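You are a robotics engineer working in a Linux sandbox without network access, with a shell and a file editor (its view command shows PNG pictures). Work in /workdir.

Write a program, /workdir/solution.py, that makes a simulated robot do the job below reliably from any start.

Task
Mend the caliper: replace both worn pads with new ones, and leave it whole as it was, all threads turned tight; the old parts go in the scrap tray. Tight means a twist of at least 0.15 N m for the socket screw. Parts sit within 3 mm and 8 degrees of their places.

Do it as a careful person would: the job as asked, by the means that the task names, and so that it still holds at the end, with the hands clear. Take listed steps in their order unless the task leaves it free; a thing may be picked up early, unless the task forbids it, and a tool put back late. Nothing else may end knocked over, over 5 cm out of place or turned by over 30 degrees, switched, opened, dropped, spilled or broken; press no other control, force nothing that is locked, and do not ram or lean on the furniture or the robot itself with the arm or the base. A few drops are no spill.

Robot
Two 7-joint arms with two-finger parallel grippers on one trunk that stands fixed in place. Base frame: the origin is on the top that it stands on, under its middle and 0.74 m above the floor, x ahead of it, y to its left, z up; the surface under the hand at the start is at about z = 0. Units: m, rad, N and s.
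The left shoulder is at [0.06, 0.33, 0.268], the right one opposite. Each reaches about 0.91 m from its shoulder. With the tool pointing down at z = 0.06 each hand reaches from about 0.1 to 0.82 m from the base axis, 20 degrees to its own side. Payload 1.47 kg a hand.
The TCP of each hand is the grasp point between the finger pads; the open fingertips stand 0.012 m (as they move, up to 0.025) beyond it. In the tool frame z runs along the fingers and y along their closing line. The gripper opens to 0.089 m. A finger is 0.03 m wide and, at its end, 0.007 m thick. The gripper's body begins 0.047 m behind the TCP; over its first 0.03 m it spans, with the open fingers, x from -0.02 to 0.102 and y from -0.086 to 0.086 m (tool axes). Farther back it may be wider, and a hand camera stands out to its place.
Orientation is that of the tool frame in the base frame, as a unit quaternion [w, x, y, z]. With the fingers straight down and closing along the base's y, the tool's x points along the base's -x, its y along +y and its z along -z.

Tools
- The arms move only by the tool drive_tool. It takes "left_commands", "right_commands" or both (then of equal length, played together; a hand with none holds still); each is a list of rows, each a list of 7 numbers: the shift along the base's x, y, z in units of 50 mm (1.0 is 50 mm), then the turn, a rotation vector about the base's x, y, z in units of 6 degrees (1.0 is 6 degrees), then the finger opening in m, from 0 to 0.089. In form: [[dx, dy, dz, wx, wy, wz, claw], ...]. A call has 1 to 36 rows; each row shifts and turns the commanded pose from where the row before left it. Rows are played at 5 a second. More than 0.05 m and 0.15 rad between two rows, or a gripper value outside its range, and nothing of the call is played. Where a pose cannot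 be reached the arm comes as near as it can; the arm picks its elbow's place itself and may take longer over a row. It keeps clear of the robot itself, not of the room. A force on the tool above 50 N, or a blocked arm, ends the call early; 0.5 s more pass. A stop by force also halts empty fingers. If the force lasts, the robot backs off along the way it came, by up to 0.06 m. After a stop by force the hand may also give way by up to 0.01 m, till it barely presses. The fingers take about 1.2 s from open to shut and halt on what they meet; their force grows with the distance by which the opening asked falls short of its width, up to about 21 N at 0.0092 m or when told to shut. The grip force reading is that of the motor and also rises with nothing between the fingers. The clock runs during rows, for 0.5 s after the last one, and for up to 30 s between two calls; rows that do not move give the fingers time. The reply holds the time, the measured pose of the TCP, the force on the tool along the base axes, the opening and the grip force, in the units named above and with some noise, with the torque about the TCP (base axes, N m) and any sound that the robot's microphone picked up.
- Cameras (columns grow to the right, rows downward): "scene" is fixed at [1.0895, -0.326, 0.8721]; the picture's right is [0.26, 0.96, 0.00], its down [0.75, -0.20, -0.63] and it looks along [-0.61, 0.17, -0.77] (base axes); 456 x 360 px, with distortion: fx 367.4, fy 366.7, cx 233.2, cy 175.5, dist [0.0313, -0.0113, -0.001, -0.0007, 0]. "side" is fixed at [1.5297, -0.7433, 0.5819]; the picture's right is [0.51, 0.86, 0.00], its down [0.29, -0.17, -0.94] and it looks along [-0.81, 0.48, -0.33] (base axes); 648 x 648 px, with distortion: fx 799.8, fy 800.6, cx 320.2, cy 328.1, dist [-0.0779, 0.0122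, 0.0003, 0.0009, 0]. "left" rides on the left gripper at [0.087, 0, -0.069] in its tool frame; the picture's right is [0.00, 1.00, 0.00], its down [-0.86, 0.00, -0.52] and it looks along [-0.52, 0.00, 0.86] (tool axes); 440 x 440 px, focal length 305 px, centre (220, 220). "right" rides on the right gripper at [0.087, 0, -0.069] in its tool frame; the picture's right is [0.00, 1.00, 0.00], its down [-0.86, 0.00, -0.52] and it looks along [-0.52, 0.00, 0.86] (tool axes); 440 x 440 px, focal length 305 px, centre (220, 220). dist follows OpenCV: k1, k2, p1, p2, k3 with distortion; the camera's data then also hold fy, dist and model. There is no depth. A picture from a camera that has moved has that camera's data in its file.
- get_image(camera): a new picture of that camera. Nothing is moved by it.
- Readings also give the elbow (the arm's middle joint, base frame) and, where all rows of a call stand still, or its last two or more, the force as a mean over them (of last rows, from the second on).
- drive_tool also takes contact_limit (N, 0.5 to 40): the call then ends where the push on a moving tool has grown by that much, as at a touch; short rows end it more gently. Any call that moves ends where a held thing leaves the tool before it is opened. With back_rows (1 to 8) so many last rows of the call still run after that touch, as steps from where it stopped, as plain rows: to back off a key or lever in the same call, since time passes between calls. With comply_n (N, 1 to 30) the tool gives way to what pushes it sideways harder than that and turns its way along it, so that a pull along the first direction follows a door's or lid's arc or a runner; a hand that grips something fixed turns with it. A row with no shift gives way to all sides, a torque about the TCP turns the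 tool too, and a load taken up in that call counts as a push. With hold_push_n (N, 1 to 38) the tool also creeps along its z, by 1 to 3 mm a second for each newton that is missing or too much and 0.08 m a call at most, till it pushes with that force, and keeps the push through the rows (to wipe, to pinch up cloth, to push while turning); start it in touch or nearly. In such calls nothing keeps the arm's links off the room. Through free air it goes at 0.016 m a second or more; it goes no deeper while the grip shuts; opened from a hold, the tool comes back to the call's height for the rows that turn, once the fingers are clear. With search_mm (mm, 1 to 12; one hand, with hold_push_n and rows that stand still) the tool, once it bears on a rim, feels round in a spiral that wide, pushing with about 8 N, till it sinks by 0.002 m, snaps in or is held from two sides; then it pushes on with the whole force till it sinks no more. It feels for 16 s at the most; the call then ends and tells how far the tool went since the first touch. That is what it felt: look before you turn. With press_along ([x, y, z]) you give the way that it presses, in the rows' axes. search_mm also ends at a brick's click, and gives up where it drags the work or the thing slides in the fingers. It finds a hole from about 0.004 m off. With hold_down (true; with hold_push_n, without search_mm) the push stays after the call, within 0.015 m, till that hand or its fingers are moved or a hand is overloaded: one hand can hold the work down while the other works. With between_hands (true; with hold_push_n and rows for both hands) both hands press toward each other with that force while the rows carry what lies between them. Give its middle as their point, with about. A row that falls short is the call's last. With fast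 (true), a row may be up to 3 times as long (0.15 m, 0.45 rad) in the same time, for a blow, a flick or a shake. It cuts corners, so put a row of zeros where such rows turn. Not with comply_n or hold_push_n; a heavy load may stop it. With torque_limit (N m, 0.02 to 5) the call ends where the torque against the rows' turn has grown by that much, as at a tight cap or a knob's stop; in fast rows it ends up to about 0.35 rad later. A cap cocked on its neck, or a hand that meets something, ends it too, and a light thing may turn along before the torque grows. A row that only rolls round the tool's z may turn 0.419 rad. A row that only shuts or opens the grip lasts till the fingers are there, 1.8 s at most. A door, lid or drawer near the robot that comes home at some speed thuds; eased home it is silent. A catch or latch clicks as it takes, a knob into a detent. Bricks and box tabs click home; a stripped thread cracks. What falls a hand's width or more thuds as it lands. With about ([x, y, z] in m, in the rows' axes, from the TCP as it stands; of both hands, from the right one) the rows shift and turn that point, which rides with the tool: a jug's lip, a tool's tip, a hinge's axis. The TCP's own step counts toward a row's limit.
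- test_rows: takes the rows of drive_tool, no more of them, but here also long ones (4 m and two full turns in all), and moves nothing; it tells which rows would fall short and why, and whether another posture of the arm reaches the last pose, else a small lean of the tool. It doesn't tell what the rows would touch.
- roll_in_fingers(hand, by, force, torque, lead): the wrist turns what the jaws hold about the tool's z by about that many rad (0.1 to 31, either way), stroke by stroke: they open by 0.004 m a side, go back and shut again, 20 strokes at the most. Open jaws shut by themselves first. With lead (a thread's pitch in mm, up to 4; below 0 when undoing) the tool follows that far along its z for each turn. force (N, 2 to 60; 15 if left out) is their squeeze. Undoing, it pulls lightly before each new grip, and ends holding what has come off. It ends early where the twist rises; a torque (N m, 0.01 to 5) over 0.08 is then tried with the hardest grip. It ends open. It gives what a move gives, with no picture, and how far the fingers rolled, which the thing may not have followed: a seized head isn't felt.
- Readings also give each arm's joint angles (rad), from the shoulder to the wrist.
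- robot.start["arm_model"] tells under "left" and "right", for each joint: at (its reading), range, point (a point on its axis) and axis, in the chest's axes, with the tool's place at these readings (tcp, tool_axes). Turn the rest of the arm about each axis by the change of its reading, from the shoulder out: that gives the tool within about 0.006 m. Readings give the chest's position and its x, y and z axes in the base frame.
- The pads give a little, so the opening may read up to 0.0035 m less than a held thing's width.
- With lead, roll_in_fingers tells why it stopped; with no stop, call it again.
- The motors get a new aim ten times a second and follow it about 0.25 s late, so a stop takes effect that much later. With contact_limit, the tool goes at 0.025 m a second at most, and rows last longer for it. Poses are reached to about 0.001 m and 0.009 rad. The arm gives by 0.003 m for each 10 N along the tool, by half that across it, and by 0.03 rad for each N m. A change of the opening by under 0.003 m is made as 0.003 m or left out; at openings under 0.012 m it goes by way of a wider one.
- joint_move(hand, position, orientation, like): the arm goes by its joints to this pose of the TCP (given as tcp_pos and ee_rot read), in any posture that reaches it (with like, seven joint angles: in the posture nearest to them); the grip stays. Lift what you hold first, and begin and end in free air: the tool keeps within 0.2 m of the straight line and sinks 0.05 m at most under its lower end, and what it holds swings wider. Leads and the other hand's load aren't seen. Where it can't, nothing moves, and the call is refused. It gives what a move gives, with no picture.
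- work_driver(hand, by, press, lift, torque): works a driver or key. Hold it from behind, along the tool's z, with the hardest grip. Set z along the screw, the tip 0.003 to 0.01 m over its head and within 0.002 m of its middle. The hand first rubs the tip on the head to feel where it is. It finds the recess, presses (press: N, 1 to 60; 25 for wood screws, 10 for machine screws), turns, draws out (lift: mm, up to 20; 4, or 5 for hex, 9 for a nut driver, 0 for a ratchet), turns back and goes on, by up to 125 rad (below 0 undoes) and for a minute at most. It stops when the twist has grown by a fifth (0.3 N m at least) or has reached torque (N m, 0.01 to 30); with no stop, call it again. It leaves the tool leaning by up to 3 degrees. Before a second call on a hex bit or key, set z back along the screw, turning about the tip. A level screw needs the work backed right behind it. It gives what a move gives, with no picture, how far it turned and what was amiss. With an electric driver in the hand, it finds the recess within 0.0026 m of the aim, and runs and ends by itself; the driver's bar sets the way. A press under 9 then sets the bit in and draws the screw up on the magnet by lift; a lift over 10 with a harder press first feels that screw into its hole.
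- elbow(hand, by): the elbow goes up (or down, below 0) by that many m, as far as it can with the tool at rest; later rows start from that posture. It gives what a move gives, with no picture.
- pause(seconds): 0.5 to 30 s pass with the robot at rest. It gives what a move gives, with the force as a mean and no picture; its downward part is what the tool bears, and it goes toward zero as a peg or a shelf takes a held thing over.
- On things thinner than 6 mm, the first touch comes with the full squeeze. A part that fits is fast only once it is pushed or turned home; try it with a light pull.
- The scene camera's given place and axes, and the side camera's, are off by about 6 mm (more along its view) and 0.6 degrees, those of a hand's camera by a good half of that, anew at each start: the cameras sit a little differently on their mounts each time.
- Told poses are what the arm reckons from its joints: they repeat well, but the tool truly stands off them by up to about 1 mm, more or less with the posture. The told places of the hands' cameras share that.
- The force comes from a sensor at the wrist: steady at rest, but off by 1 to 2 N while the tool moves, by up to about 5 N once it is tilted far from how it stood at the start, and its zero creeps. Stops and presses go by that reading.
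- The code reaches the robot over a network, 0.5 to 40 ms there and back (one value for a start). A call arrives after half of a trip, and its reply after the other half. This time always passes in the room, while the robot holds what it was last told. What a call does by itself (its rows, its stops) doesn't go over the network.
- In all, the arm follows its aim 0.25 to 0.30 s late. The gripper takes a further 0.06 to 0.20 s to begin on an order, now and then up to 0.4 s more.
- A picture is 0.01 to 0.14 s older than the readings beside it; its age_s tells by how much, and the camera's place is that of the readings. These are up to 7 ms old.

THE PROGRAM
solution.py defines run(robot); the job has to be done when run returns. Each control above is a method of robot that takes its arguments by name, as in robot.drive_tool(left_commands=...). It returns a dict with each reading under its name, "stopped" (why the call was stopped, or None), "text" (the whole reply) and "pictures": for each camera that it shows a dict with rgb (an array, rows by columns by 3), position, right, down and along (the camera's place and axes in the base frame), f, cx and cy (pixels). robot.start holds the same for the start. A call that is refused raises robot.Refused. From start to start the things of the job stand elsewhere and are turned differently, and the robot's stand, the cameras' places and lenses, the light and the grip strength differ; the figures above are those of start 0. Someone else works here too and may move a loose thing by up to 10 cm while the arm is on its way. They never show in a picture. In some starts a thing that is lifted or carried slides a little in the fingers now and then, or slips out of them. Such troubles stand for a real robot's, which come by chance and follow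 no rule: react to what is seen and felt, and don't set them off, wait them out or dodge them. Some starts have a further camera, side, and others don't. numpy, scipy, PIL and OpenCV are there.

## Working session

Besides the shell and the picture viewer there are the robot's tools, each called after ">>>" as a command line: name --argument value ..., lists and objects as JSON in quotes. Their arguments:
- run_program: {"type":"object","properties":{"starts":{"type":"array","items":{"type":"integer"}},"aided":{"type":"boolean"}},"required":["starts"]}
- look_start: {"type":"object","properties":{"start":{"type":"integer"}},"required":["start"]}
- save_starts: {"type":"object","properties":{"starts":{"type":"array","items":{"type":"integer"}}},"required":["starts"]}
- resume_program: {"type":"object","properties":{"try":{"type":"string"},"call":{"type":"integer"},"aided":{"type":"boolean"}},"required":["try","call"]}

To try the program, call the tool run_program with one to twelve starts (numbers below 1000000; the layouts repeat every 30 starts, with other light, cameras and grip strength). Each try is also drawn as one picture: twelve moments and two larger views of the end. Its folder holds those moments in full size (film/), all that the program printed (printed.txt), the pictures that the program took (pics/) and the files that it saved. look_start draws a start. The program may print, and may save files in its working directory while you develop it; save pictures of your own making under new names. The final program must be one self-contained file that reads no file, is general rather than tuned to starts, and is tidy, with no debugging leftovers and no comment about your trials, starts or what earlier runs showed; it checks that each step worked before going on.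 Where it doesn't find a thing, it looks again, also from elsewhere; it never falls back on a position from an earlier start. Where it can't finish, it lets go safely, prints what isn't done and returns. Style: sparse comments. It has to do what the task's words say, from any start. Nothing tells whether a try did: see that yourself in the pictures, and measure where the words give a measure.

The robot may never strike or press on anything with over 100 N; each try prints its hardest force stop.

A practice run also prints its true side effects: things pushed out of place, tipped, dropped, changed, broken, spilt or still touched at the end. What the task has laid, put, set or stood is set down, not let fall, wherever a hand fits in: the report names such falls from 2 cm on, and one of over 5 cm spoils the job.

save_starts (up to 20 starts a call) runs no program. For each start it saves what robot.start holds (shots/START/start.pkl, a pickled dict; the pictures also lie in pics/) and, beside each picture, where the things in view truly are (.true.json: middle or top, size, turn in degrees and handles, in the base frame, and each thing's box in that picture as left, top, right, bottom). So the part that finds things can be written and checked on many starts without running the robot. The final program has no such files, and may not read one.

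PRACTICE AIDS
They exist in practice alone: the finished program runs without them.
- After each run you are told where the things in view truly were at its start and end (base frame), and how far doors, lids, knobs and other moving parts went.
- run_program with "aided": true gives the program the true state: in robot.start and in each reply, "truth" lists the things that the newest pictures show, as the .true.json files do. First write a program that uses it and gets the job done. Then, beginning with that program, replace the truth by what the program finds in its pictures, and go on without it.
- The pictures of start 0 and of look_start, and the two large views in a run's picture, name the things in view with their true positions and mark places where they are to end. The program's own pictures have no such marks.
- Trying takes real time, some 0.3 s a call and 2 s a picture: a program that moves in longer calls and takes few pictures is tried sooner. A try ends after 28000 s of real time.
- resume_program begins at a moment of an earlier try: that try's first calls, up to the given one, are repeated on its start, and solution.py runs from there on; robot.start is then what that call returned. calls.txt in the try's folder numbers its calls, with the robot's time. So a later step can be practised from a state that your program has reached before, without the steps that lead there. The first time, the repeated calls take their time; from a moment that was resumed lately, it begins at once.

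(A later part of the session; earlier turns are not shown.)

```bash
cd /workdir && cat src/70_screws.py src/80_job.py
```

```text
# ---------------------------------------------------------------- screws

PITCH, THREAD, SOCKET = 1.25 * MM, 7.3 * MM, 4.3 * MM
HEAD_TOP, BAR_TOP = 0.128, 0.1285
TIGHT = 0.35


class Fitter(Keeper):
    """Turns the screws with the key, stroke by stroke, and follows them by the depth of its tip."""

    def head(self, end):
        """The top of a screw's head when it is home."""
        return at(self.things['caliper'].pose, (0, end * 0.058, HEAD_TOP))

    def sweep(self, head, hold):
        """The widest range of the key's yaw, in whole sixths of a turn, that the arm can follow over a head."""
        step, good = rad(5), []
        for yaw in np.arange(72) * step:
            postures = [self.arm.posture(flat(*head[:2], yaw, head[2] + h) @ inv(hold), roll=2.73) for h in (0, 0.03)]
            good.append(all(p is not None for p in postures) and self.room(postures[:1], 0.018) > 0.008)
        count, first = max((len(list(itertools.takewhile(bool, good[k:] + good[:k]))), k) for k in range(72))
        middle, half = (first + (count - 1) / 2) * step, np.clip((count - 1) // 12, 0, 5) * np.pi / 6
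        return middle - half, middle + half

    def take_key(self):
        if self.held:
            return
        key, heads = self.things['key'], [self.head(end) for end in (-1, 1)]
        choice = []
        for grip in sorted(GRIPS[KEY], key=lambda grip: grip.cost):
            if all(grip.cost <= other.cost for other in choice) and self.reaches(key.pose @ grip.tool, grip) is not None:
                span = min(np.ptp(self.sweep(head, inv(grip.tool))) for head in heads)
                choice += [grip._replace(cost=grip.cost + max(4 - span, 0))] * int(span > 1)
        if not choice:
            raise Trouble('the key cannot be worked on the screws')
        self.take(key, lambda: [(0, key.pose)], choice)

    def return_key(self):
        key, holder = self.things['key'], self.things['holder']
        for _ in range(3):
            if key.base is holder and abs(key.pose[:3, 0] @ holder.pose[:3, 0]) < 0.35:
                return
            self.take_key()
            self.bring_home(key)
            if not key.base:
                break
        raise Trouble('the key is not back in its holder')

    def key_at(self, point, yaw):
        return flat(*point[:2], yaw, point[2]) @ inv(self.hold)

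    def tip(self, tool):
        return at(tool, self.hold[:3, 3])

    def key_yaw(self, near):
        return near + wrap(yaw_of(self.arm.aim @ self.hold) - near)

    def arc(self, point, start, end, step=0.41):
        """Steps that turn the key on its tip; they may be long only as far as the hand just rolls."""
        tool = inv(self.hold)
        rolls = norm(tool[:2, 2]) < np.sin(rad(12.5))
        step = min(step, max(0.14, rolls * 1.5 * MM / max(norm(tool[:2, 3]), MM)))
        count = max(int(np.ceil(abs(end - start) / step)), 1)
        return [(self.key_at(point, yaw), 0) for yaw in np.linspace(start, end, count + 1)[1:]]

    def press(self, steps, **options):
        """Plays steps while the key is pushed down."""
        arm = self.arm
        done = arm.play(steps, hold_push_n=5, press_along=[0, 0, -1], **options)
        arm.aim = raised(arm.aim, arm.pose[2, 3] - arm.aim[2, 3] - done * 1.5 * MM)
        self.check_hold()

    def hop(self, point, height):
        """Lifts the key's tip to height and takes it over to point."""
        arm = self.arm
        way = [arm.aim, raised(arm.aim, max(height - self.tip(arm.aim)[2], 0))]
        way += [self.key_at(np.r_[point[:2], z], self.key_yaw(0)) for z in (height, point[2])]
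        arm.play([step for A, B in zip(way, way[1:]) for step in arm.leg(A, B) * 2])
        self.check_move()

    def feel(self, point, gap):
        """Touches down on a point from gap above it. Gives how much higher the tip came to rest."""
        self.hop(point + Z * gap, HEAD_TOP + 0.017)
        self.press([(self.arm.aim, 0)] * 8)
        trace('felt', self.tip(self.arm.pose)[2] - point[2], self.arm.force)
        return self.tip(self.arm.pose)[2] - point[2]

    def feel_screw(self, end):
        """Feels the key's length on the bar and then the rim of a screw's head. Gives how far that stands out."""
        arm, caliper = self.arm, self.things['caliper']
        longer = self.feel(at(caliper.pose, (0, end * 0.026, BAR_TOP)), 0.005)
        self.hold = inv(arm.pose) @ raised(arm.pose @ self.hold, -longer)
        return self.feel(at(caliper.pose, (0, end * 0.0525, HEAD_TOP)), THREAD + 0.006)

    def aim_key(self, end, first, last):
        """Brings the key over the bar near a screw and sights the key and the caliper."""
        arm, caliper = self.arm, self.things['caliper']
        spot = at(caliper.pose, (0, end * 0.026, BAR_TOP + 0.022))
        yaw = next((yaw for yaw in np.linspace(first, last, 20)
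                    if arm.posture(self.key_at(spot + Z * 0.008, yaw), roll=2.75) is not None), first)
        self.travel(self.key_at(spot, yaw))
        view = arm.view()
        self.gauge(view)
        self.locate(caliper, view)

    def draw_key(self, height):
        """Draws the key up till its tip is at height, working it loose if it binds."""
        arm = self.arm
        for wiggle in (0.05, -0.1, 0.1, -0.1, 0.1, 0):
            free = arm.move(raised(arm.aim, max(height - self.tip(arm.aim)[2], 0)), 0.004, contact_limit=10)
            self.check_hold()
            if free and self.tip(arm.pose)[2] > height - 1.5 * MM:
                return
            trace('BINDS', free, arm.force, arm.moment, self.tip(arm.pose)[2] - height)
            arm.aim = raised(arm.aim, arm.pose[2, 3] - arm.aim[2, 3])
            if not free:
                arm.play(self.arc(self.tip(arm.aim) - Z * MM, self.key_yaw(0), self.key_yaw(0) + wiggle) * 2)
        raise Trouble('the key is stuck in a screw')

    def stroke(self, head, rise, start, end, step=0.41, **options):
        """Sets the key into a head that stands at rise and turns it. Gives the rise that its tip then tells."""
        arm = self.arm
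        over = head + Z * (rise + 0.0035)
        self.draw_key(max(over[2], self.tip(arm.pose)[2] + 0.003))
        trace('  drawn', (self.tip(arm.pose) - head) * 1000, arm.force)
        back = self.arc(self.tip(arm.aim), self.key_yaw((start + end) / 2), start)
        arm.play(back + arm.leg(back[-1][0], self.key_at(over, start)))
        self.check_move()
        arm.settle(arm.aim, self.hold[:3, 3], 0.7 * MM)
        trace('  poised', (self.tip(arm.pose) - over) * 1000, arm.force, arm.moment)
        self.press([(arm.aim, 0)] * 3 + self.arc(over, start, end, step), **options)
        trace('stroke', (self.tip(arm.pose) - head) * 1000 + [0, 0, 4.3], arm.force, arm.moment, arm.joints[[2, 6]], arm.stopped)
        return self.tip(arm.pose)[2] - head[2] + SOCKET

    def tighten(self, head, end):
        """Goes on turning a seated screw in small steps. True once the twist is well over what is asked."""
        arm = self.arm
        yaw, twist = self.key_yaw(end + 2.6), 0
        while twist < TIGHT and yaw > end - 0.1:
            steps = self.arc(np.r_[head[:2], self.tip(arm.aim)[2]], yaw, yaw - 0.1, 0.05)
            self.press(steps + steps[-1:] * 2)
            twist, yaw = arm.moment[2], yaw - 0.1
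            trace('tighten', twist, self.tip(arm.pose)[2] - head[2] + SOCKET)
        for _ in range(8):
            if arm.moment[2] > 0.08:
                arm.play(self.arc(self.tip(arm.aim), yaw, yaw + 0.04) * 2)
                yaw += 0.04
                trace('eased', arm.moment)
        return twist >= TIGHT

    def run_out(self, head, rise, first, last):
        """Undoes a screw till it turns without rising, or till the key misses. True if it is out of its thread."""
        gain, idle, shallow = (last - first) / (2 * np.pi) * PITCH, 0, 0
        while idle < 1.3 * PITCH:
            told = self.stroke(head, rise, first, last)
            ahead = told - min(rise + gain, THREAD)
            shallow += ahead > 1.3 * MM
            if not -0.002 < ahead < 0.0027 or shallow > 2:
                return False
            if ahead <= 1.3 * MM:
                idle, rise = (0, told) if min(told, THREAD) > rise + 0.4 * MM else (idle + gain, rise)
        return rise > THREAD - 1.3 * MM

    def run_in(self, head, rise, first, last):
        """Does a screw up till it is tight, or till the key misses or the screw won't go on. True if tight."""
        gain, idle = (first - last) / (2 * np.pi) * PITCH, 0
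        while idle < 2 * PITCH:
            near = rise - idle < gain + 0.6 * MM
            told = self.stroke(head, rise, first, last, 0.14 if near else 0.41, torque_limit=0.15)
            if not -0.002 - gain < told - rise < 0.0027:
                break
            idle, rise = (0, told) if told < rise - 0.3 * MM else (idle + gain, rise)
            if self.arm.stopped and (rise - idle > 0.002 or self.tighten(head, last)):
                return rise - idle <= 0.002
        return False

    def work_screw(self, end, undo):
        """Turns a screw out till it is free of its thread, or in till it is tight."""
        done = False
        self.take_key()
        for attempt, offset in enumerate(FUMBLES * 1.3):
            first, last = self.sweep(self.head(end), self.hold)[::1 if undo else -1]
            self.aim_key(end, *((last, first) if done else (first, last)))
            slide = gap_between(inv(self.grasp.tool), self.hold)
            if slide[2] > 0.012 or not done and (attempt % 4 == 3 or slide[2] > 0.007 or abs(slide[4]) > 0.06):
                self.return_key()
                self.take_key()
                continue
            rise = self.feel_screw(end)
            if rise > THREAD + 0.003:
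                continue
            if done and (rise > THREAD - 0.8 * MM if undo else rise < 0.8 * MM):
                return self.draw_key(HEAD_TOP + 0.025)
            done = (self.run_out if undo else self.run_in)(self.head(end) + offset, rise, first, last)
            self.draw_key(HEAD_TOP + 0.023)
        raise Trouble('a screw could not be turned ' + ('out' if undo else 'tight'))

# ---------------------------------------------------------------- the job

class Job(Fitter):
    def prepare(self):
        self.things, self.near = {}, []
        self.find_caliper()
        self.find_leaflet()
        self.calibrate()
        caliper = self.things['caliper']
        self.add('bar', BAR, BAR_SEAT, caliper)
        _, holder, rack = (self.find(name) for name in ('tray', 'holder', 'rack'))
        rack.shape, holder.shape = RACK, HOLDER
        self.add('key', KEY, KEY_IN_HOLDER, holder)
        for k in (0, 1):
            self.add(f'new pad {k + 1}', NEW_PAD, PADS_IN_RACK[k], rack)
            self.add(f'worn pad {k + 1}', WORN_PAD, PAD_SEATS[k], caliper)
            self.add(f'spring {k + 1}', SPRING, SPRING_SEATS[k], caliper)

    def set_aside(self, name):
        part = self.things[name]
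        if part.base or part.pose[2, 3] > 0.01:
            self.put(None, self.take(part, lambda: self.free_places(part)), 0.02, 0.008)

    def take_off_bar(self):
        try:
            self.set_aside('bar')
        except Stuck:
            for end in (-1, 1):
                self.work_screw(end, True)
            raise

    def scrap(self, name):
        pad, tray = self.things[name], self.things['tray']
        if pad.base is tray:
            return
        place = self.take(pad, lambda: self.tray_places((56, 46, 36, 20)), [g for g in PAD_GRIPS if g.width > 0.02])
        self.put(tray, inv(tray.pose) @ place, 0.045, 0.03)
        foot = pad.pose[:3, 3] * [1, 1, 0] + Z * 0.009
        pad.pose = pose(foot, turn(np.cross(pad.pose[:3, 2], -Z) * np.arcsin(pad.pose[2, 2])) @ pad.pose[:3, :3])
        view = self.look(tray.pose[:3, 3], 0.33)
        if view and self.locate(tray, view):
            self.lose(pad, 'may have missed the tray')

    def fit(self, name, seats, entry):
        """Puts a part into one of the seats, which are given in the caliper's frame."""
        part, caliper = self.things[name], self.things['caliper']
        for tries_left in range(3, -1, -1):
            if part.base is caliper:
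                misses = [gap_between(caliper.pose @ seat, part.pose) for seat in seats]
                trace('fitted', name, min(misses, key=norm))
                if any(norm(miss[:3]) < 2.6 * MM and norm(miss[3:]) < rad(6) for miss in misses):
                    return
            if tries_left:
                place = self.take(part, lambda: [(0, caliper.pose @ seat) for seat in seats])
                self.put(caliper, min(seats, key=lambda seat: norm(gap_between(caliper.pose @ seat, place))), entry)
        raise Trouble(f'the {name} does not sit right')

    def fit_pad(self, k):
        pad = self.things[f'new pad {k + 1}']
        self.fit(pad.name, self.pad_seats(pad, self.things['caliper'], NEW_PAD_SEATS), 0.054)

    def fit_spring(self, k):
        caliper = self.things['caliper']
        pad = min((inv(caliper.pose) @ t.pose for t in self.things.values() if t.shape is NEW_PAD),
                  key=lambda T: norm(T[:3, 3] - SPRING_SEATS[k][:3, 3]))
        x, y, _ = at(pad, Z * 0.06)
        seat = SPRING_SEATS[k].copy()
        seat[:2, 3] = x, (y + seat[1, 3]) / 2
        self.fit(f'spring {k + 1}', [seat, seat @ spin(Z * np.pi)], 0.022)

    def steps(self):
        both = (0, 1)
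        return ([(f'undo screw {k + 1}', partial(self.work_screw, 2 * k - 1, True)) for k in both]
                + [('put the key down', self.return_key), ('take off the bar', self.take_off_bar)]
                + [(f'take off spring {k + 1}', partial(self.set_aside, f'spring {k + 1}')) for k in both]
                + [(f'scrap worn pad {k + 1}', partial(self.scrap, f'worn pad {k + 1}')) for k in both]
                + [(f'fit new pad {k + 1}', partial(self.fit_pad, k)) for k in both]
                + [(f'fit spring {k + 1}', partial(self.fit_spring, k)) for k in both]
                + [('fit the bar', partial(self.fit, 'bar', [BAR_SEAT, BAR_SEAT @ spin(Z * np.pi)], 0.017))]
                + [(f'tighten screw {k + 1}', partial(self.work_screw, 2 * k - 1, False)) for k in both]
                + [('put the key back', self.return_key)])

    def attempt(self, step):
        """Does a step. Where it fails, puts things in order and tries again."""
        for tries_left in range(7, -1, -1):
            try:
                if tries_left < 7 and 'key' in self.things:
                    self.recover()
                return step()
            except (Trouble, self.robot.Refused) as trouble:
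                trace('TROUBLE', trouble)
                if not tries_left:
                    raise

    def withdraw(self):
        """Sets down what the hand still holds and takes the hand up, clear of the work."""
        arm = self.arm
        with suppress(Trouble, self.robot.Refused):
            if self.held:
                self.rise(0.2, 0.01)
                self.bring_home(self.held)
        if self.held:
            arm.move(raised(arm.aim, -arm.aim[2, 3]), 0.01, contact_limit=5)
            arm.grip(self.grasp.claw)
        arm.move(raised(arm.aim, max(0.24 - arm.aim[2, 3], 0)), 0.02)


def run(robot):
    job = Job(robot)
    steps = [('find the things', job.prepare)] + job.steps()
    for k, (_, step) in enumerate(steps):
        try:
            job.attempt(step)
        except (Trouble, robot.Refused) as trouble:
            print(f'Stopped: {trouble}. Not done: {", ".join(name for name, _ in steps[k:])}.')
            break
    else:
        print('Both pads are replaced and both screws are tight.')
    job.withdraw()
```

```bash
cd /workdir && cat src/50_bench.py src/65_keeping.py
```

```text
# ---------------------------------------------------------------- finding things and getting about

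class Thing:
    def __init__(self, name, shape, T, base=None):
        self.name, self.shape, self.pose, self.base = name, shape, T, base
        self.lost = False
        self.seats = [(base, inv(base.pose) @ T)] if base else []

    def root(self):
        return self.base.root() if self.base else self


def filled(shape, part, seats):
    for T in seats:
        shape = shape.joined(part, T)
    return shape


# how each thing looks at the start: shape, then the tint, height and width of its boldest patch, and its symmetry
FIRST_LOOKS = {
    'caliper': (CALIPER.joined(filled(BAR, SCREW, SCREWS_IN_BAR), BAR_SEAT), 'red', 0.08, 0.16, 180),
    'leaflet': (LEAFLET, 'red', 0.1, 0.3, 360),
    'tray': (TRAY, 'orange', 0.01, 0.17, 90),
    'holder': (HOLDER.joined(KEY, KEY_IN_HOLDER), 'yellow', 0.092, 0.05, 360),
    'rack': (filled(RACK, NEW_PAD, PADS_IN_RACK), 'blue', 0.05, 0.09, 360),
}
CAMERA_IN_TOOL = pose((0.087, 0, -0.069), turn(Y * -0.545) @ turn(Z * np.pi / 2))


class Bench:
    """What is known of the things on the bench, and the ways to look at them and to move among them."""

    def __init__(self, robot):
        self.robot = robot
        self.arms = [Arm(robot, side) for side in ('left', 'right')]
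        self.things, self.far, self.near = {}, [], []
        self.held, self.hold, self.grasp = None, None, None

    def add(self, name, shape, T, base=None):
        self.things[name] = Thing(name, shape, base.pose @ T if base else T, base)
        return self.things[name]

    def shift(self, thing, T):
        """Gives a thing a new pose; what sits in it goes along."""
        for other in self.things.values():
            if other.base is thing:
                self.shift(other, T @ inv(thing.pose) @ other.pose)
        thing.pose = T

    def boxes(self, *skip):
        """The boxes of all things but those to skip, the held one where the hand has it."""
        if self.held:
            self.held.pose = self.arm.pose @ self.hold
        return [b for t in self.things.values() if t not in skip and not t.lost for b in placed(t.pose, t.shape.boxes)]

    def obstacles(self):
        leaflet, bar = self.things.get('leaflet'), self.things.get('bar')
        wide = placed(leaflet.pose, leaflet.shape.boxes) if leaflet else [box(215, 1100, -900, 900, 0, 270)]
        heads = placed(bar.pose, LOOSE_HEADS) if bar and bar is not self.held else []
        return self.boxes(self.held, leaflet) + grown(wide, 0.008) + heads + [box(-500, 1500, -1200, 1200, -100, 0)]

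    def room(self, postures, opening, loaded=False):
        """The least gap between the arm, in any of the postures, and what stands around it."""
        hand = hand_balls(opening)
        if loaded and self.held:
            load = at(self.hold, self.held.shape.edges[::3, :3])
            hand = np.vstack([hand, np.c_[load, np.full(len(load), 0.004)]])
        tools, links = zip(*map(self.arm.link_balls, postures))
        hands, links = np.vstack([balls_at(T, hand) for T in tools]), np.vstack(links)
        return min(clearance(np.vstack([hands, links]), self.obstacles() + ROBOT[:3]), clearance(hands, ROBOT[3:]))

    def stations(self, T, joints):
        """Poses over T, each with its posture, from which a swing may start or at which it may end."""
        found = [(0, T, joints)]
        inward = (self.arm.shoulder - T[:3, 3]) * [1, 1, 0]
        for rise in (0.04, 0.08, 0.13, 0.2):
            for pull in (0, 0.4, 0.8):
                A = pose(Z * rise + inward / norm(inward) * rise * pull) @ T
                posture = self.arm.posture(A, joints, 3.0)
                if posture is not None:
                    found.append((rise, A, posture))
                    break
        return found

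    def route(self, T, opening):
        """A way to T: the pose to rise to, then the pose and posture to swing to. None if there is no clear one."""
        arm = self.arm
        goal = arm.posture(T, roll=2.9)
        if goal is None or self.room([goal], opening) < -0.004:
            return None
        if np.abs(goal - arm.joints).max() < 0.3 and self.room(np.linspace(arm.joints, goal, 4)[1:], opening, True) > 0:
            return arm.aim, None, None
        best = np.clip(self.room([arm.joints, goal], opening, True), -0.015, 0) - 0.002, None
        ends = itertools.product(self.stations(arm.aim, arm.joints), self.stations(T, goal))
        for (_, A, first), (_, B, last) in sorted(ends, key=lambda pair: pair[0][0] + pair[1][0]):
            swing = np.linspace(first, last, 24)
            heights = [arm.chain(joints)[0][2, 3] for joints in swing]
            if min(heights) > min(A[2, 3], B[2, 3]) - 0.04:
                room = self.room(np.vstack([swing, (arm.joints + first) / 2, (last + goal) / 2]), opening, True)
                if room > best[0] + 0.001:
                    best = room, (A, B, last)
                if room > 0.012:
                    break
        return best[1]

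    def travel(self, T, claw=None, route=None):
        """Takes the hand to T through free air: straight if that is near, else up, across by the joints and down."""
        arm = self.arm
        route = route or self.route(T, max(arm.opening, claw or 0))
        if route is None:
            raise Trouble('there is no clear way for the arm')
        A, B, last = route
        if A is not arm.aim:
            arm.move(A)
            self.check_move()
        if B is not None:
            arm.jump(B, last)
            self.check_move()
        if B is not T or claw not in (None, arm.claw):
            arm.move(T, claw=claw)
            self.check_move()
        if norm(arm.pose[:3, 3] - T[:3, 3]) > 0.008:
            raise Trouble('the arm fell short of its place')

    def approach(self, T, by, claw=None):
        """Moves straight to T if that is close, else travels to the pose by first."""
        gap = gap_between(self.arm.aim, T)
        if norm(gap[:2]) > 0.04 or abs(gap[2]) > 0.07 or norm(gap[3:]) > 0.25:
            self.travel(by, claw)
        if norm(gap_between(self.arm.aim, T) / spread_of(1, 1, 1, 1, 1, 1)) > 1:
            self.arm.move(T)
            self.check_move()

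    def rise(self, height, step=0.035):
        """Takes the hand straight up to that height, if it is lower."""
        if height > self.arm.aim[2, 3]:
            self.arm.move(raised(self.arm.aim, height - self.arm.aim[2, 3]), step)
            self.check_move()

    def lose(self, part, reason):
        part.base, part.lost = None, True
        raise Trouble(f'the {part.name} {reason}')

    def check_hold(self):
        arm, part = self.arm, self.held
        if part and (arm.opening < max(self.grasp.width - 0.0045, MM) or 'left the tool' in (arm.stopped or '')):
            part.pose, self.held = arm.pose @ self.hold, None
            self.lose(part, 'has slipped out of the fingers')

    def check_move(self):
        self.check_hold()
        if self.arm.stopped:
            raise Trouble(f'the arm was stopped: {self.arm.stopped}')

    def look(self, target, distance, avoid=()):
        """A picture of a point from that distance, from a bearing unlike those of the views to avoid."""
        choices = []
        for yaw, tilt in itertools.product(rad(np.arange(0, 360, 30)), rad((0, 15, 30, -15))):
            T = flat(0, 0, yaw) @ DOWN @ spin(Y * tilt)
            camera = T @ CAMERA_IN_TOOL
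            T = pose(target - at(camera, np.array([0, -0.12, 1]) * distance)) @ T
            joints = self.arm.posture(T)
            if joints is not None:
                alike = sum(max(camera[:3, 0] @ view.camera[:3, 0], 0) for view in avoid)
                choices.append((0.3 * np.abs(joints - self.arm.joints).max() + abs(tilt - 0.3) + 2 * alike, T, joints))
        for _, T, joints in sorted(choices, key=lambda choice: choice[0]):
            route = self.room([joints], self.arm.opening, True) > 0.015 and self.route(T, self.arm.opening)
            if route:
                self.travel(T, route=route)
                return self.arm.view()
        return None

    def fixed_views(self):
        names = [name for name in self.robot.start['pictures'] if name not in ('left', 'right')]
        return [View(self.robot.get_image(camera=name)['pictures'][name]) for name in names]

    def guesses(self, name, views):
        """Poses on the bench that a thing may have, each with its score, the best first."""
        shape, tint, height, width, period = FIRST_LOOKS[name]
        step = max(0.009, width / 18)
        region = (self.things['caliper'].pose[:2, 3], 0.55) if self.things else ((0.6, 0), 0.8)
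        found = []
        for x, y in likely_spots(views, tint, height, width, *region):
            _, T = scan(shape, yawed(flat(x, y, 0), np.arange(0, period, 12)),
                        grid(X, Y, max(0.045, width * 0.45), step), views, blur=step)
            found.append(scan(shape, yawed(T, np.arange(-9, 10, 3)), grid(X, Y, 0.016, 0.004), views, blur=0.006))
        return sorted(found, key=lambda pair: -pair[0])

    def find_caliper(self):
        """Finds the caliper, picks the arm for it and parks the other one."""
        self.far = [View(picture) for picture in self.robot.start['pictures'].values()]
        for self.arm in self.arms:
            self.rise(0.42)
        score, T = self.guesses('caliper', self.far)[0]
        if score < 0.55:
            for self.arm in self.arms:
                self.far += filter(None, [self.look(np.array([0.45, self.arm.shoulder[1] * 0.8, 0]), 0.55)])
                self.park()
            self.far += self.fixed_views()
            score, T = self.guesses('caliper', self.far)[0]
        if score < 0.4:
            raise Trouble('the caliper is not to be seen')
        self.add('caliper', CALIPER, T)
        self.arm, worker = sorted(self.arms, key=lambda arm: -norm(arm.shoulder - T[:3, 3]))
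        self.park()
        self.arm = worker

    def overviews(self):
        """Yields the sets of views to search in: first those at hand, then more from round the caliper."""
        for k, (x, y) in enumerate(((0, 0), (0.27, 0), (-0.27, 0), (0, 0.27), (0, -0.27), (0.3, 0.25), (-0.3, -0.25))):
            if k >= len(self.near):
                self.near.append(self.look(at(self.things['caliper'].pose, (x, y, 0)), 0.55, [*filter(None, self.near)]))
                self.far += self.fixed_views() if k == 0 else []
            if k == len(self.near) - 1:
                yield [*filter(None, self.near)]
                yield [*filter(None, self.near)] + self.far

    def find_leaflet(self):
        for views in self.overviews():
            score, T = self.guesses('leaflet', views)[0]
            trace('leaflet', len(views), score, T[:2, 3], np.degrees(yaw_of(T)))
            if score > 0.6:
                return self.add('leaflet', LEAFLET, T)
        raise Trouble('the leaflet is not to be seen')

    def find(self, name):
        """Tries the likely places of a thing, each with a look from close by."""
        shape, tried = FIRST_LOOKS[name][0], []
        for views in self.overviews():
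            for score, T in self.guesses(name, views):
                if score < 0.5 or any(norm(T[:3, 3] - other) < 0.05 for other in tried):
                    continue
                tried.append(T[:3, 3])
                view = self.look(T[:3, 3], 0.33)
                if view:
                    _, T = search(shape, yawed(T, np.arange(0, 360, 10)), [view], 0.06, self.boxes())
                    fits = [sight(shape, way, view, STANDING, self.boxes()) for way in yawed(T, (0, 180))]
                    T, share = max(fits, key=lambda fit: fit[1])
                    trace('find', name, len(views), score, tried[-1], [round(float(f[1]), 2) for f in fits], T[:2, 3], np.degrees(yaw_of(T)))
                    if share > 0.55:
                        return self.add(name, shape, T)
        raise Trouble(f'the {name} is not to be seen')

    def park(self):
        side = np.sign(self.arm.shoulder[1])
        T = flat(0.2, side * 0.64, np.pi + side * 1.15, 0.45) @ DOWN
        if norm(self.arm.pose[:3, 3] - T[:3, 3]) > 0.2:
            self.arm.jump(T, self.arm.posture(T))
            self.check_move()

    def calibrate(self):
        """Finds how the hand camera sits on its mount, from views of the caliper all round."""
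        caliper, arm = self.things['caliper'], self.arm
        heading = np.arctan2(*(caliper.pose[:3, 3] - arm.shoulder)[1::-1])
        for height in (0.24, 0.22):
            way = 1 if arm.joints[6] * arm.axes[6, 2] > 0 else -1
            poses = [pose(caliper.pose[:3, 3]) @ flat(0, 0, heading) @ flat(0, y, np.pi + way * angle, height) @ DOWN
                     for y, angle in ((-0.04, 2.1), (0.04, 0.7), (-0.04, -0.7), (0.04, -2.1))]
            self.travel(poses[0])
            views = [arm.view()]
            for T in poses[1:]:
                steps = arm.roll(arm.aim, gap_between(arm.aim, T)[5])
                arm.play(steps + arm.leg(steps[-1][0], T) + [(T, arm.claw)])
                self.check_move()
                views.append(arm.view())
            result = mount_from(FIRST_LOOKS['caliper'][0], caliper.pose, views)
            if result:
                arm.mount, caliper.pose = result
                return
        raise Trouble('the hand camera could not be gauged')

# ---------------------------------------------------------------- parts that have gone astray

# pairs of faces to pinch: their middle (mm), the axis across them, their distance (mm) and a cost
PAD_FACES = [((0, 0, 61), 0, 30, 0.2), ((0, 0, 61), 1, 5, 0.5), ((0, 0, 34), 2, 68, 0),
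             ((-33, 0, 26), 2, 52, 0.5), ((33, 0, 26), 2, 52, 0.5)]
FACES = {
    NEW_PAD: PAD_FACES + [((0, 9, 40), 0, 84, 0)],
    WORN_PAD: PAD_FACES,
    KEY: [((0, 0, 85), 0, 70, 0), ((0, 0, 85), 1, 18, 0), ((0, 0, 85), 2, 20, 0.3)],
    SPRING: [((0, 0, 11), 0, 35, 0), ((0, 0, 12), 1, 10.5, 0.3), ((0, 0, 0.4), 0, 80, 0.3)],
    BAR: [((0, 0, 10), 0, 24, 0)],
}
# the ways to lie, as degrees about x from upright, those nearest to upright first
RESTS = {NEW_PAD: (-90, 90), WORN_PAD: (-90, 90), KEY: (86,), SPRING: (0, 90, 180), BAR: (0, 90, 180)}


class Keeper(Handler):
    """Finds parts that were dropped or knocked, and gives each part a safe place."""

    def free_places(self, part, angle=0):
        """Places on the bench in the midst of the other things and clear of them, each with a cost."""
        centre, cell = self.things['caliper'].pose[:3, 3] * [1, 1, 0], 0.005

        def cells(points):
            return np.clip((points - centre)[..., :2] / cell + 150, 0, 299).astype(np.int32)

        prints = [cells(at(B, CORNERS * half)) for B, half in self.boxes(part)]
        free = cv2.fillConvexPoly(np.zeros((300, 300), np.uint8), cv2.convexHull(np.vstack(prints)), 1)
        free = cv2.dilate(free, np.ones((7, 7)))
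        for corners in prints + [cells(at(B, CORNERS * half)) for B, half in ROBOT]:
            cv2.fillConvexPoly(free, cv2.convexHull(corners), 0)
        gaps = cv2.distanceTransform(free, cv2.DIST_L2, 5) * cell
        spots, places = centre + grid(X, Y, 0.4, 0.02), []
        for swing in rad(np.arange(-180, 180, 30)):
            T = flat(0, 0, yaw_of(part.pose) + swing) @ part.shape.lying(angle)
            under = cells(spots[:, None] + at(T, part.shape.edges[::4, :3]))
            gap = gaps[under[..., 1], under[..., 0]].min(1)
            costs = norm(spots - centre, axis=1) + 12 * np.maximum(0.05 - gap, 0) + 0.05 * abs(swing)
            places += [(costs[k], pose(spots[k]) @ T) for k in np.argsort(costs)[:25] if gap[k] > 0.015]
        return places

    def tray_places(self, tilts):
        """Ways to rest a pad on its lower edge in the tray, tilted so far that it lies down gently."""
        tray = self.things['tray']
        others = [at(t.pose, t.shape.middle) for t in self.things.values() if t.base is tray]
        places = []
        for quarter, face, tilt, back in itertools.product(range(4), (0, 1), tilts, (-0.068, -0.034, 0)):
            foot = tray.pose @ flat(0, 0, quarter * np.pi / 2, 0.004) @ pose((0, back, 0))
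            middle = at(foot, Y * 0.034)
            stacked = any(norm((middle - other)[:2]) < 0.062 for other in others)
            T = foot @ pose(Z * (0.003 + 0.003 * (1 - face) + 0.01 * stacked)) @ spin(X * -rad(tilt))
            cost = max(56 - tilt, 0) / 40 + 0.5 * stacked + 0.4 * (back == -0.034)
            places.append((cost, T @ flat(0, 0, face * np.pi)))
        return places

    def pad_seats(self, pad, base, seats):
        """Those of the seats in base that hold no other pad."""
        pads = [t for t in self.things.values() if t.shape in (NEW_PAD, WORN_PAD) and t is not pad and t.base is base]
        return [seat for seat in seats if all(norm((base.pose @ seat - t.pose)[:3, 3]) > 0.025 for t in pads)]

    def homes(self, part):
        """Where a part may wait: places (cost, pose) by the thing that takes it there, or None for the bench."""
        caliper, tray, holder, rack = (self.things[name] for name in ('caliper', 'tray', 'holder', 'rack'))
        if part.shape is WORN_PAD:
            return {tray: self.tray_places((90, 75, 56, 40, 20))}
        if part.shape is KEY:
            angles = np.arange(0, 360, 30)
            return {holder: list(zip(2.0 * (angles % 180 > 0), yawed(holder.pose @ KEY_IN_HOLDER, angles)))}
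        if part.shape is NEW_PAD:
            slots = PADS_IN_RACK + [spin(Z * np.pi) @ T for T in PADS_IN_RACK]
            return {base: [(0, base.pose @ T) for T in self.pad_seats(part, base, seats)]
                    for base, seats in ((caliper, NEW_PAD_SEATS), (rack, slots))}
        return {None: self.free_places(part)[::4]}

    def stops(self, part):
        """Places to lay a part down another way round, best where the hand can then lean in from its top end."""
        places = []
        for k, angle in enumerate(RESTS[part.shape]):
            for cost, T in self.free_places(part, angle)[::5] if angle else ():
                top, heading = at(T, np.array(FACES[part.shape][0][0]) * MM), np.arctan2(T[1, 2], T[0, 2])
                tool = flat(*top[:2], heading, 0.03) @ DOWN @ spin(Y * rad(58)) @ pose(Z * -0.02)
                if norm(gap_between(part.pose, T)[3:]) > 1:
                    cramped = self.reaches(tool, GRIPS[part.shape][0]) is None
                    places.append((cost + 6 + 6 * k + 2 * cramped, T))
        return places

    def set_down(self, base, places):
        """Sets the held part down at the best of the places that its grip allows. True if there was one."""
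        place = self.plan(self.held, places, [self.grasp._replace(tool=inv(self.hold))])[1]
        if place is not None:
            try:
                entry = 0.054 if base and base.shape is CALIPER else 0.037 if base else 0.02
                self.put(base, inv(base.pose) @ place if base else place, entry, 0.008 if base else 0.014)
            except Trouble as trouble:
                trace('set_down', trouble)
                if not self.held:
                    raise
                self.rise(0.2, 0.01)
        return not self.held

    def bring_home(self, part):
        """Sets the held part down where it may wait or, if the grip does not allow that, on the bench."""
        if any(self.set_down(*home) for home in self.homes(part).items()) or self.set_down(None, self.stops(part)):
            return
        if any(self.set_down(None, self.free_places(part, angle)[::4]) for angle in (-60, 60, -30, 30, 0)):
            self.lose(part, 'had to be left to tip over')
        raise Trouble(f'there is no room to set the {part.name} down')

    def pinches(self, part):
        """Grips for a part however it lies: on each pair of its faces, as deep as the fingers get there."""
        found, obstacles = [], self.obstacles()
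        for point, axis, width, cost in FACES[part.shape]:
            point, width = np.array(point) * MM, width * MM
            claw = min(width + 0.009, OPEN)
            for way, lean, aside in itertools.product((1, -1), rad((0, -30, 30, -42, 42, -54, 54, -64, 64)),
                                                      (0, -7, 7, -11, 11, -13.5, 13.5)):
                y = way * part.pose[:3, axis]
                if abs(y[2]) > 0.65:
                    break
                x = np.cross(y, -Z) / norm(np.cross(y, -Z))
                tips = pose(at(part.pose, point), np.c_[x, y, np.cross(x, y)]) @ spin(Y * lean) @ pose(X * aside * MM)
                depths = (depth for depth in (8, 5, 3, 1.5, 0) if clearance(
                    balls_at(tips @ pose(Z * (depth * MM - tip_at(claw))), hand_balls(claw)), obstacles) > 0.4 * MM)
                for depth in itertools.islice(depths, 2):
                    tool = inv(part.pose) @ tips @ pose(Z * (depth * MM - tip_at(width)))
                    effort = cost + 0.15 * (8 - depth) + 0.003 * aside ** 2 + 0.3 * abs(lean)
                    found.append(Grip(tool, point, width, claw, effort))
        return found

    def ground(self, points):
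        """How high the known things reach over each point."""
        boxes = self.boxes(self.things['leaflet'])
        local, halves = in_boxes(boxes, points)
        tops = np.array([B[2, 3] + np.abs(B[2, :3]) @ half for B, half in boxes])
        return ((np.abs(local[:, :2]) < halves[:, :2]).all(1) * tops[:, None]).max(0)

    def spot(self, part, centre, span, views):
        """The best fit of a part in one of its seats or lying near centre: its merit, edge share, pose and base."""
        shape, others = part.shape, self.boxes()
        twins = [b for t in self.things.values() if t.shape is shape and not t.lost for b in placed(t.pose, shape.boxes)]
        views = [view.without(grown(twins, MM)) for view in views]
        bare = [view.without(grown(others, 2 * MM)) for view in views]
        shifts = grid(X, Y, span, 0.006)
        shifts[:, 2] = self.ground(centre + shifts)
        starts = [scan(shape, [part.pose], np.outer(np.arange(0, 0.2, 0.003), -Z), views, blur=4 * MM)[1]]
        fits = [(0, 0, part.pose, None)]

        def note(T, share, level, base=None):
            points = at(T, shape.edges[:, :3])
            gap = clearance(np.c_[points, np.zeros(len(points))], others)
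            if base or min(gap, points[:, 2].min()) > -0.003 and (level or gap < 0.006):
                score = scan(shape, [T], np.zeros((1, 3)), views, others, MM)[0]
                fits.append((score + share + 0.05 * bool(base) - 0.2 * (not level), share, T, base))

        for angle, on_bench in itertools.product(RESTS[shape], (True, False)):
            some = shifts[(shifts[:, 2] == 0) == on_bench]
            if len(some):
                poses = [T @ shape.lying(angle) for T in yawed(pose(centre), np.arange(0, 360, 12))]
                starts.append(scan(shape, poses, some, bare if on_bench else views, blur=4 * MM)[1])
                _, T = search(shape, starts[-1:], views, 0.006, others)
                note(*refine(shape, T, views, STANDING, others), on_bench)
        for start in starts:
            note(*climb(shape, start, views, others), False)
        for base, seat in part.seats:
            note(*refine(shape, base.pose @ seat, views, spread_of(1.5, 1.5, 0.7, 2, 0.7, 1.5), others), True, base)
        trace('spot', part.name, [(round(float(f[0]), 2), round(float(f[1]), 2)) for f in fits])
        return max(fits, key=lambda fit: fit[0])

    def views_of(self, point, distance):
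        views = []
        for _ in range(3):
            views += filter(None, [self.look(point, distance, views)])
        return views

    def hunt(self, part):
        """Looks for a lost part from several sides, first where it was last and then all round."""
        last, best = at(part.pose, part.shape.middle) * [1, 1, 0], (0.9, 0, None, None)
        self.arm.grip(OPEN)
        for shift in sorted(grid(X, Y, 0.18, 0.18), key=norm):
            merit, _, T, _ = self.spot(part, last + shift, 0.15, self.views_of(last + shift + Z * 0.03, 0.32))
            if merit > 0.75:
                middle = at(T, part.shape.middle)
                fit = self.spot(part, middle * [1, 1, 0], 0.024, self.views_of(middle, 0.22))
                best = max(best, fit, key=lambda fit: fit[0])
                trace('hunt', part.name, fit[0], fit[1], fit[3] and fit[3].name, at(fit[2], part.shape.middle), np.round(fit[2][:3, :3].T, 2).tolist())
            if best[0] > 1.05:
                break
        if best[2] is None:
            raise Trouble(f'the {part.name} is lost')
        part.pose, part.base, part.lost = best[2], best[3], False

    def recover(self):
        """Sets down what the hand holds, finds what is lost and stands up what has fallen over."""
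        self.rise(0.2, 0.01)
        tray = self.things['tray']
        for part in sorted(self.things.values(), key=lambda part: part is not self.held):
            if part.lost:
                self.hunt(part)
                if part.shape is WORN_PAD and np.abs(at(inv(tray.pose) @ part.pose, part.shape.middle)).max() < 0.07:
                    part.base = tray
            for _ in range(4):
                if part is not self.held:
                    if part.base or upright(part.pose):
                        break
                    # a pad swings down in the fingers, so any grip that could stand it up will do
                    swings = self.free_places(part)[::8] if part.shape is NEW_PAD else []
                    self.take(part, lambda: sum(self.homes(part).values(), self.stops(part) + swings), self.pinches(part))
                    self.gauge(self.arm.view())
                self.bring_home(part)
```

```bash
cd /workdir && cat src/30_vision.py; cat build.py e4.py e7.py mk.sh lg.sh; ls; ls runs 2>/dev/null | tail -8
```

```text
# ---------------------------------------------------------------- pictures

def camera_pose(picture):
    u, _, vt = np.linalg.svd(np.c_[picture['right'], picture['down'], picture['along']])
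    return pose(picture['position'], u @ vt)


class View:
    """One picture with its camera's pose and the boxes of the hand that may hide things in it."""

    def __init__(self, picture, mount=np.eye(4), blinds=()):
        self.rgb = np.asarray(picture['rgb'])[..., :3]
        self.told = camera_pose(picture)
        self.camera = self.told @ mount
        self.focal = float(picture['f']), float(picture.get('fy', picture['f']))
        self.centre = float(picture['cx']) - 0.5, float(picture['cy']) - 0.5
        self.dist = [float(k) for k in picture.get('dist', (0, 0))[:2]]
        self.size = np.array(self.rgb.shape[1::-1])
        self.blinds = list(blinds)
        self.tone = cv2.GaussianBlur(np.sqrt(self.rgb.astype(np.float32) / 255 + 0.02), (0, 0), 0.7)

    def pixels(self, x, y, z):
        """Columns and rows of points given in the camera's frame."""
        z = np.maximum(z, 1e-3)
        x, y = np.clip(x / z, -1.5, 1.5), np.clip(y / z, -1.5, 1.5)
        if any(self.dist):
            r2 = x * x + y * y
            bulge = 1 + r2 * (self.dist[0] + self.dist[1] * r2)
            x, y = x * bulge, y * bulge
        return x * self.focal[0] + self.centre[0], y * self.focal[1] + self.centre[1]

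    def project(self, points, camera=None):
        return np.transpose(self.pixels(*at(inv(self.camera if camera is None else camera), points).T))

    def inside(self, uv, rim=3):
        return ((uv > rim) & (uv < self.size - 1 - rim)).all(-1)

    def read(self, maps, layers, points, shifts):
        """For each shift of the points, the values of their layers there and which of them are in the picture."""
        to_camera, (width, height) = inv(self.camera), self.size.tolist()
        u, v = self.pixels(*(np.float32(at(to_camera, points).T[:, None])
                             + np.float32(to_camera[:3, :3] @ shifts.T)[..., None]))
        inside = (u > 1) & (u < width - 2) & (v > 1) & (v < height - 2)
        cells = ((v + 0.5).astype(np.int32) + np.int32(layers * height)) * width + (u + 0.5).astype(np.int32)
        return maps.take(cells, mode='clip'), inside

    @cached_property
    def tint_maps(self):
        """For each tint, how well each pixel suits it, from 0 to 255."""
        rgb = cv2.GaussianBlur(self.rgb.astype(np.float32), (0, 0), 0.8) + 2
        plain = (rgb.max(2) < 1.35 * rgb.min(2)) & (rgb.mean(2) > 60)
        rgb = rgb / np.median(rgb[plain] if plain.any() else rgb.reshape(-1, 3), axis=0)
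        hue, *rest = cv2.split(cv2.cvtColor(rgb.astype(np.float32), cv2.COLOR_RGB2HSV))
        planes = [(hue + 60) % 360 - 60] + rest
        return np.array([np.uint8(255 * np.prod([np.clip(np.minimum(plane - lo, hi - plane) / blur + 0.5, 0, 1)
                                                 for plane, (lo, hi), blur in zip(planes, bounds, (6, 0.1, 0.15))], 0))
                         for bounds in TINTS.values()])

    @cached_property
    def edge_maps(self):
        """For eight directions, the distance in eighths of a pixel to an edge that runs across it."""
        gx, gy = (cv2.Sobel(self.tone, -1, *d, scale=1 / 8) for d in ((1, 0), (0, 1)))
        xx, xy, yy = (gx * gx).sum(2), (gx * gy).sum(2), (gy * gy).sum(2)
        strength, angle = np.sqrt(xx + yy), 0.5 * np.arctan2(2 * xy, xx - yy)
        v, u = np.indices(strength.shape, np.float32)
        sides = [cv2.remap(strength, u + s * np.cos(angle), v + s * np.sin(angle), cv2.INTER_LINEAR) for s in (-1, 1)]
        crest = (strength >= np.maximum(*sides)) & (strength > 0.014)
        edges = [crest & (np.abs(np.cos(angle - k * np.pi / 8)) > np.cos(0.3)) for k in range(8)]
        return np.array([np.uint8(np.minimum(cv2.distanceTransform(np.uint8(~edge), cv2.DIST_L2, 3), 31) * 8 + 0.5)
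                         for edge in edges])

    def without(self, boxes):
        """This view with all clues wiped out where the boxes show."""
        mask, view = np.zeros(self.rgb.shape[:2], np.uint8), copy.copy(self)
        for B, half in boxes:
            cv2.fillConvexPoly(mask, cv2.convexHull(np.int32(self.project(at(B, CORNERS * half)))), 255)
        view.tint_maps, view.edge_maps = self.tint_maps & ~mask, self.edge_maps | mask
        return view

    def edges_of(self, shape, T, others):
        """The shape's edge points that show, with their pixels and the normals there."""
        points, ways = at(T, shape.edges[:, :3]), shape.edges[:, 3:6] @ T[:3, :3].T
        sides = np.cross(ways, points - self.camera[:3, 3])
        points = points + sides * shape.edges[:, 6:] / (norm(sides, axis=1, keepdims=True) + 1e-9)
        shows = ~hidden(self.camera[:3, 3], points, placed(T, shape.boxes) + others + self.blinds)
        uv = self.project(points[shows])
        along = self.project(points[shows] + ways[shows] * MM) - uv
        normals = along[:, ::-1] * [-1, 1] / (norm(along, axis=1, keepdims=True) + 1e-9)
        return points[shows], uv, normals

    def edge_offsets(self, uv, normals, radius):
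        """How far along each normal the likeliest edge lies, and a weight for it."""
        steps = np.arange(-radius - 1, radius + 1.01, 0.25)
        probe = (uv[:, None] + normals[:, None] * steps[:, None]).astype(np.float32)
        tone = cv2.remap(self.tone, probe[..., 0], probe[..., 1], cv2.INTER_CUBIC)
        rise, steps = norm(tone[:, 4:] - tone[:, :-4], axis=2), steps[3:-3]
        before, mid, after = rise[:, :-2], rise[:, 1:-1], rise[:, 2:]
        merit = (mid >= before) * (mid > after) * np.minimum(mid, 0.12) * np.exp(-0.85 * (steps / radius) ** 2)
        best = np.arange(len(uv)), merit.argmax(1)
        fine = 0.125 * (before - after)[best] / np.minimum((before - 2 * mid + after)[best], -1e-9)
        found = (merit[best] > 0) & (mid[best] > 0.015) & self.inside(uv)
        return steps[best[1]] + np.clip(fine, -0.25, 0.25), found * np.minimum(mid[best] / 0.06, 1)


def grid(a, b, span, step):
    """Shifts on a square lattice in the plane of the directions a and b."""
    ticks = np.arange(-round(span / step), round(span / step) + 1) * step
    return (ticks[:, None, None] * a + ticks[:, None] * b).reshape(-1, 3)


def thinned(count, most):
    return np.linspace(0, count - 1, min(count, most)).astype(int)


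def scan(shape, poses, shifts, views, others=(), blur=2 * MM):
    """The best of the poses, each tried with each shift, by edges and colours; with its score from 0 to 1."""
    best, middle = (-1, poses[0]), poses[0][:3, 3]
    views = [view for view in views if view.inside(view.project(middle), -250)]
    for T in poses:
        total, count = np.zeros((2, 2, len(shifts)))
        for view in views:
            points, _, normals = view.edges_of(shape, T, list(others))
            layers = np.round(np.arctan2(normals[:, 1], normals[:, 0]) / (np.pi / 8)).astype(int) % 8
            reach = np.clip(blur * view.focal[0] / norm(middle - view.camera[:3, 3]), 1, 8)
            clues = [(view.edge_maps, layers, points, np.exp(-0.5 * (np.arange(256) / 8 / reach) ** 2))]
            if len(shape.dots):
                dots = at(T, shape.dots)
                shows = ~hidden(view.camera[:3, 3], dots, placed(T, shape.boxes) + list(others) + view.blinds)
                clues.append((view.tint_maps, shape.tints[shows], dots[shows], np.arange(256) / 255))
            for k, (maps, layers, points, worth) in enumerate(clues):
                some = thinned(len(points), 120)
                values, inside = view.read(maps, layers[some], points[some], shifts)
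                total[k] += (np.float32(worth).take(values) * inside).sum(1)
                count[k] += inside.sum(1)
        scores = (total / (count + 12))[:2 if len(shape.dots) else 1].mean(0)
        if scores.max() > best[0]:
            best = scores.max(), pose(T[:3, 3] + shifts[scores.argmax()], T[:3, :3])
    return best


def refine(shape, T, views, spread, others=(), axes=None, radii=(4, 3, 2.5, 2, 1.5, 1.5)):
    """Fits the edges. The pose may move by about spread (3 shifts, 3 turns) in the frame axes.

    Gives the pose and the share of the edge points that lie on an edge."""
    axes = flat(*T[:2, 3], yaw_of(T), T[2, 3]) if axes is None else axes
    start, twist, share = T, np.zeros(6), 0.0
    for radius in radii:
        A, b, hits = [np.diag(1 / np.asarray(spread))], [-twist / spread], []
        for view in views:
            points, uv, normals = view.edges_of(shape, T, list(others))
            if not view.inside(uv).any():
                continue
            offsets, weights = view.edge_offsets(uv, normals, radius)
            hits += list(((np.abs(offsets) < 0.9) & (weights > 0.3))[view.inside(uv)])
            ways = [np.tile(w, (len(uv), 1)) for w in axes[:3, :3].T]
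            ways += [np.cross(w, points - axes[:3, 3]) for w in ways]
            slopes = np.array([((view.project(points + w * 1e-5) - uv) * normals).sum(1) / 1e-5 for w in ways]).T
            weights = np.sqrt(weights / (1 + (offsets / (0.35 * radius)) ** 2)) / 0.7
            A.append(slopes * weights[:, None])
            b.append(offsets * weights)
        twist = twist + np.linalg.lstsq(np.vstack(A), np.concatenate(b), rcond=None)[0]
        T = axes @ nudged(np.eye(4), twist) @ inv(axes) @ start
        share = sum(hits) / (len(hits) + 5)
    return T, share


def spread_of(x, y, z, rx, ry, rz):
    """A spread from mm and degrees."""
    return np.r_[np.array([x, y, z]) * MM, rad([rx, ry, rz])]


STANDING = spread_of(5, 5, 0.4, 0.15, 0.15, 4)


def yawed(T, angles):
    return [nudged(T, np.r_[0, 0, 0, 0, 0, a]) for a in rad(angles)]


def search(shape, poses, views, span, others=()):
    """Finds a thing that stands on the bench within span of one of the poses."""
    _, T = scan(shape, poses, grid(X, Y, span, 6 * MM), views, others, 4 * MM)
    return scan(shape, yawed(T, np.arange(-8, 9, 2)), grid(X, Y, 7.5 * MM, 1.5 * MM), views, others, 1.2 * MM)


def sight(shape, T, view, spread, others):
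    """Fits a shape near the pose T. Gives the pose and the share of its edges that match."""
    _, found = scan(shape, yawed(T, np.degrees(spread[5]) * np.array([0, -1, -0.5, 0.5, 1])),
                    grid(X, Y, 2 * spread[0], spread[0] / 3), [view], others, spread[0] / 3)
    kept, moved = (refine(shape, start, [view], spread, others, radii=(3, 2.5, 2, 1.5, 1.5)) for start in (T, found))
    return moved if moved[1] > kept[1] + 0.05 else kept


def climb(shape, T, views, others):
    """Fits a shape that may lie any way, from a rough pose. Gives the pose and the share of its edges that match."""
    cube = np.array(list(itertools.product(range(-2, 3), repeat=3)))
    for step in np.array([4, 4, 3, 3, 2, 2, 1.5, 1]) * MM:
        middle = pose(at(T, shape.middle))
        turns = [middle @ spin(way * step * 55) @ inv(middle) @ T for way in np.vstack([0 * X, X, Y, Z, -X, -Y, -Z])]
        _, T = scan(shape, turns, cube * step, views, others, step * 0.8)
    return refine(shape, T, views, spread_of(2, 2, 2, 3, 3, 3), others, pose(at(T, shape.middle)))


def likely_spots(views, tint, height, width, centre, radius):
    """The places on the bench, within radius of centre, where most of a colour shows at that height."""
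    x, y = np.meshgrid(*(np.arange(-radius, radius, 0.01) + c for c in centre[:2]))
    total, seen = np.zeros(x.shape), np.full(x.shape, 0.5)
    for view in views:
        values, inside = view.read(view.tint_maps, TINT[tint], np.c_[x.flat, y.flat, 0 * x.ravel()], Z[None] * height)
        total, seen = total + (values * inside).reshape(x.shape), seen + inside.reshape(x.shape)
    heat, spots = cv2.GaussianBlur(total / seen, (0, 0), width / 0.03), []
    heat[np.hypot(x - centre[0], y - centre[1]) > radius] = -1
    for _ in range(5):
        k = heat.argmax()
        spots.append((x.flat[k], y.flat[k]))
        heat[np.hypot(x - x.flat[k], y - y.flat[k]) < max(0.6 * width, 0.05)] = -1
    return spots


def mount_from(shape, T, views):
    """The hand camera's true pose against its told one, and the pose of the shape, from several views."""
    points = shape.edges[::4, :3]
    targets = []
    for view in views:
        _, own = search(shape, yawed(T, (-10, 0, 10)), [view], 24 * MM)
        own, share = refine(shape, own, [view], spread_of(4, 4, 6, 1, 1, 2), axes=own @ pose(Z * 0.1),
                            radii=(5, 4, 3, 3, 2, 2, 1.5, 1.5))
        if share > 0.5:
            targets.append((view, view.project(at(own, points))))
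    if len(targets) < 3:
        return None
    spread = np.r_[spread_of(4, 4, 5, 0.6, 0.6, 0.6), spread_of(30, 30, 0.3, 0.05, 0.05, 20)]

    def misses(x):
        mount, stand = nudged(np.eye(4), (x * spread)[:6]), nudged(T, (x * spread)[6:])
        return np.concatenate([x] + [0.2 * (view.project(at(stand, points), view.told @ mount) - uv).ravel()
                                     for view, uv in targets])

    x = least_squares(misses, np.zeros(12), loss='soft_l1').x
    if np.sqrt(np.mean(misses(x)[12:] ** 2)) / 0.2 > 1.2:
        return None
    return nudged(np.eye(4), (x * spread)[:6]), nudged(T, (x * spread)[6:])
import sys,glob,base64,re
src=''.join(open(f).read() for f in sorted(glob.glob('src/*.py')))
if len(sys.argv)>1 and sys.argv[1]!='final':
    src+=open('devtail.py').read()
    if len(sys.argv)>2: src+='\nBLOB=%r\n'%base64.b64encode(open(sys.argv[2],'rb').read()).decode()
    src+=open(sys.argv[1]).read()
else:
    src=re.sub(r' as trouble:\n(\s*trace\()',r':\n\1',src)
    src=''.join(l for l in src.splitlines(True) if not re.match(r'\s*trace\(',l))
    assert 'trace' not in src
compile(src,'s','exec'); open('solution.py','w').write(src); print(src.count('\n'),'lines')
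def run(robot): dev_run(robot)
def run(robot): dev_run(robot, 4)
#!/bin/bash
# mk.sh state.pkl 'DROPS' STOP
( echo "DROPS = $2; STOP = ${3:-99}"; cat e6.py ) > e_tmp.py
if [ "$1" = - ]; then python3 build.py e_tmp.py; else python3 build.py e_tmp.py $1; fi
#!/bin/bash
# condensed log
grep -v -e '> stopped.*TOUCH' -e '   drawn' -e 'TRUE \(leaflet\|brake cal\|pad holder\|scrap tray\|key holder\)' runs/$1/printed.txt | sed -E 's/ \[0\.[0-9]+, 0\.[0-9]+, 0\.[0-9]+\]$//; s/stopped in row [0-9]+ \(\w+ hand\): TOUCHu/T/; s/  +/ /g' | cut -c1-${2:-170}
P0.pkl
base0.py
base1.py
build.py
dev.py
devtail.py
e1.py
e2.py
e3.py
e4.py
e5.py
e6.py
e7.py
e_tmp.py
ed.py
final_v1.py
g1.py
g2.py
g3.py
g4.py
g5.py
g6.py
geo.py
lg.sh
lib.py
m1.txt
m2.txt
mk.sh
mock.py
mont.py
p1.py
p10.py
p11.py
p12.py
p13.py
p14.py
p15.py
p16.py
p2.py
p3.py
p4.py
p5.py
p6.py
p7.py
p8.py
p9.py
pic.py
pics
runs
shots
solution.py
src
src_v1
src_v2
src_v3
start0
summ.py
t1.py
t10.py
t11.py
t12.py
t13.py
t14.py
t15.py
t16.py
t17.py
t18.py
t19.py
t2.py
t20.py
t21.py
t22.py
t23.py
t24.py
t25.py
t3.py
t4.py
t5.py
t6.py
t7.py
t8.py
t9.py
v
026_start111
027_start121
028_start121
028_start134
029_start0
030_start128
030_start134
031_start134
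```

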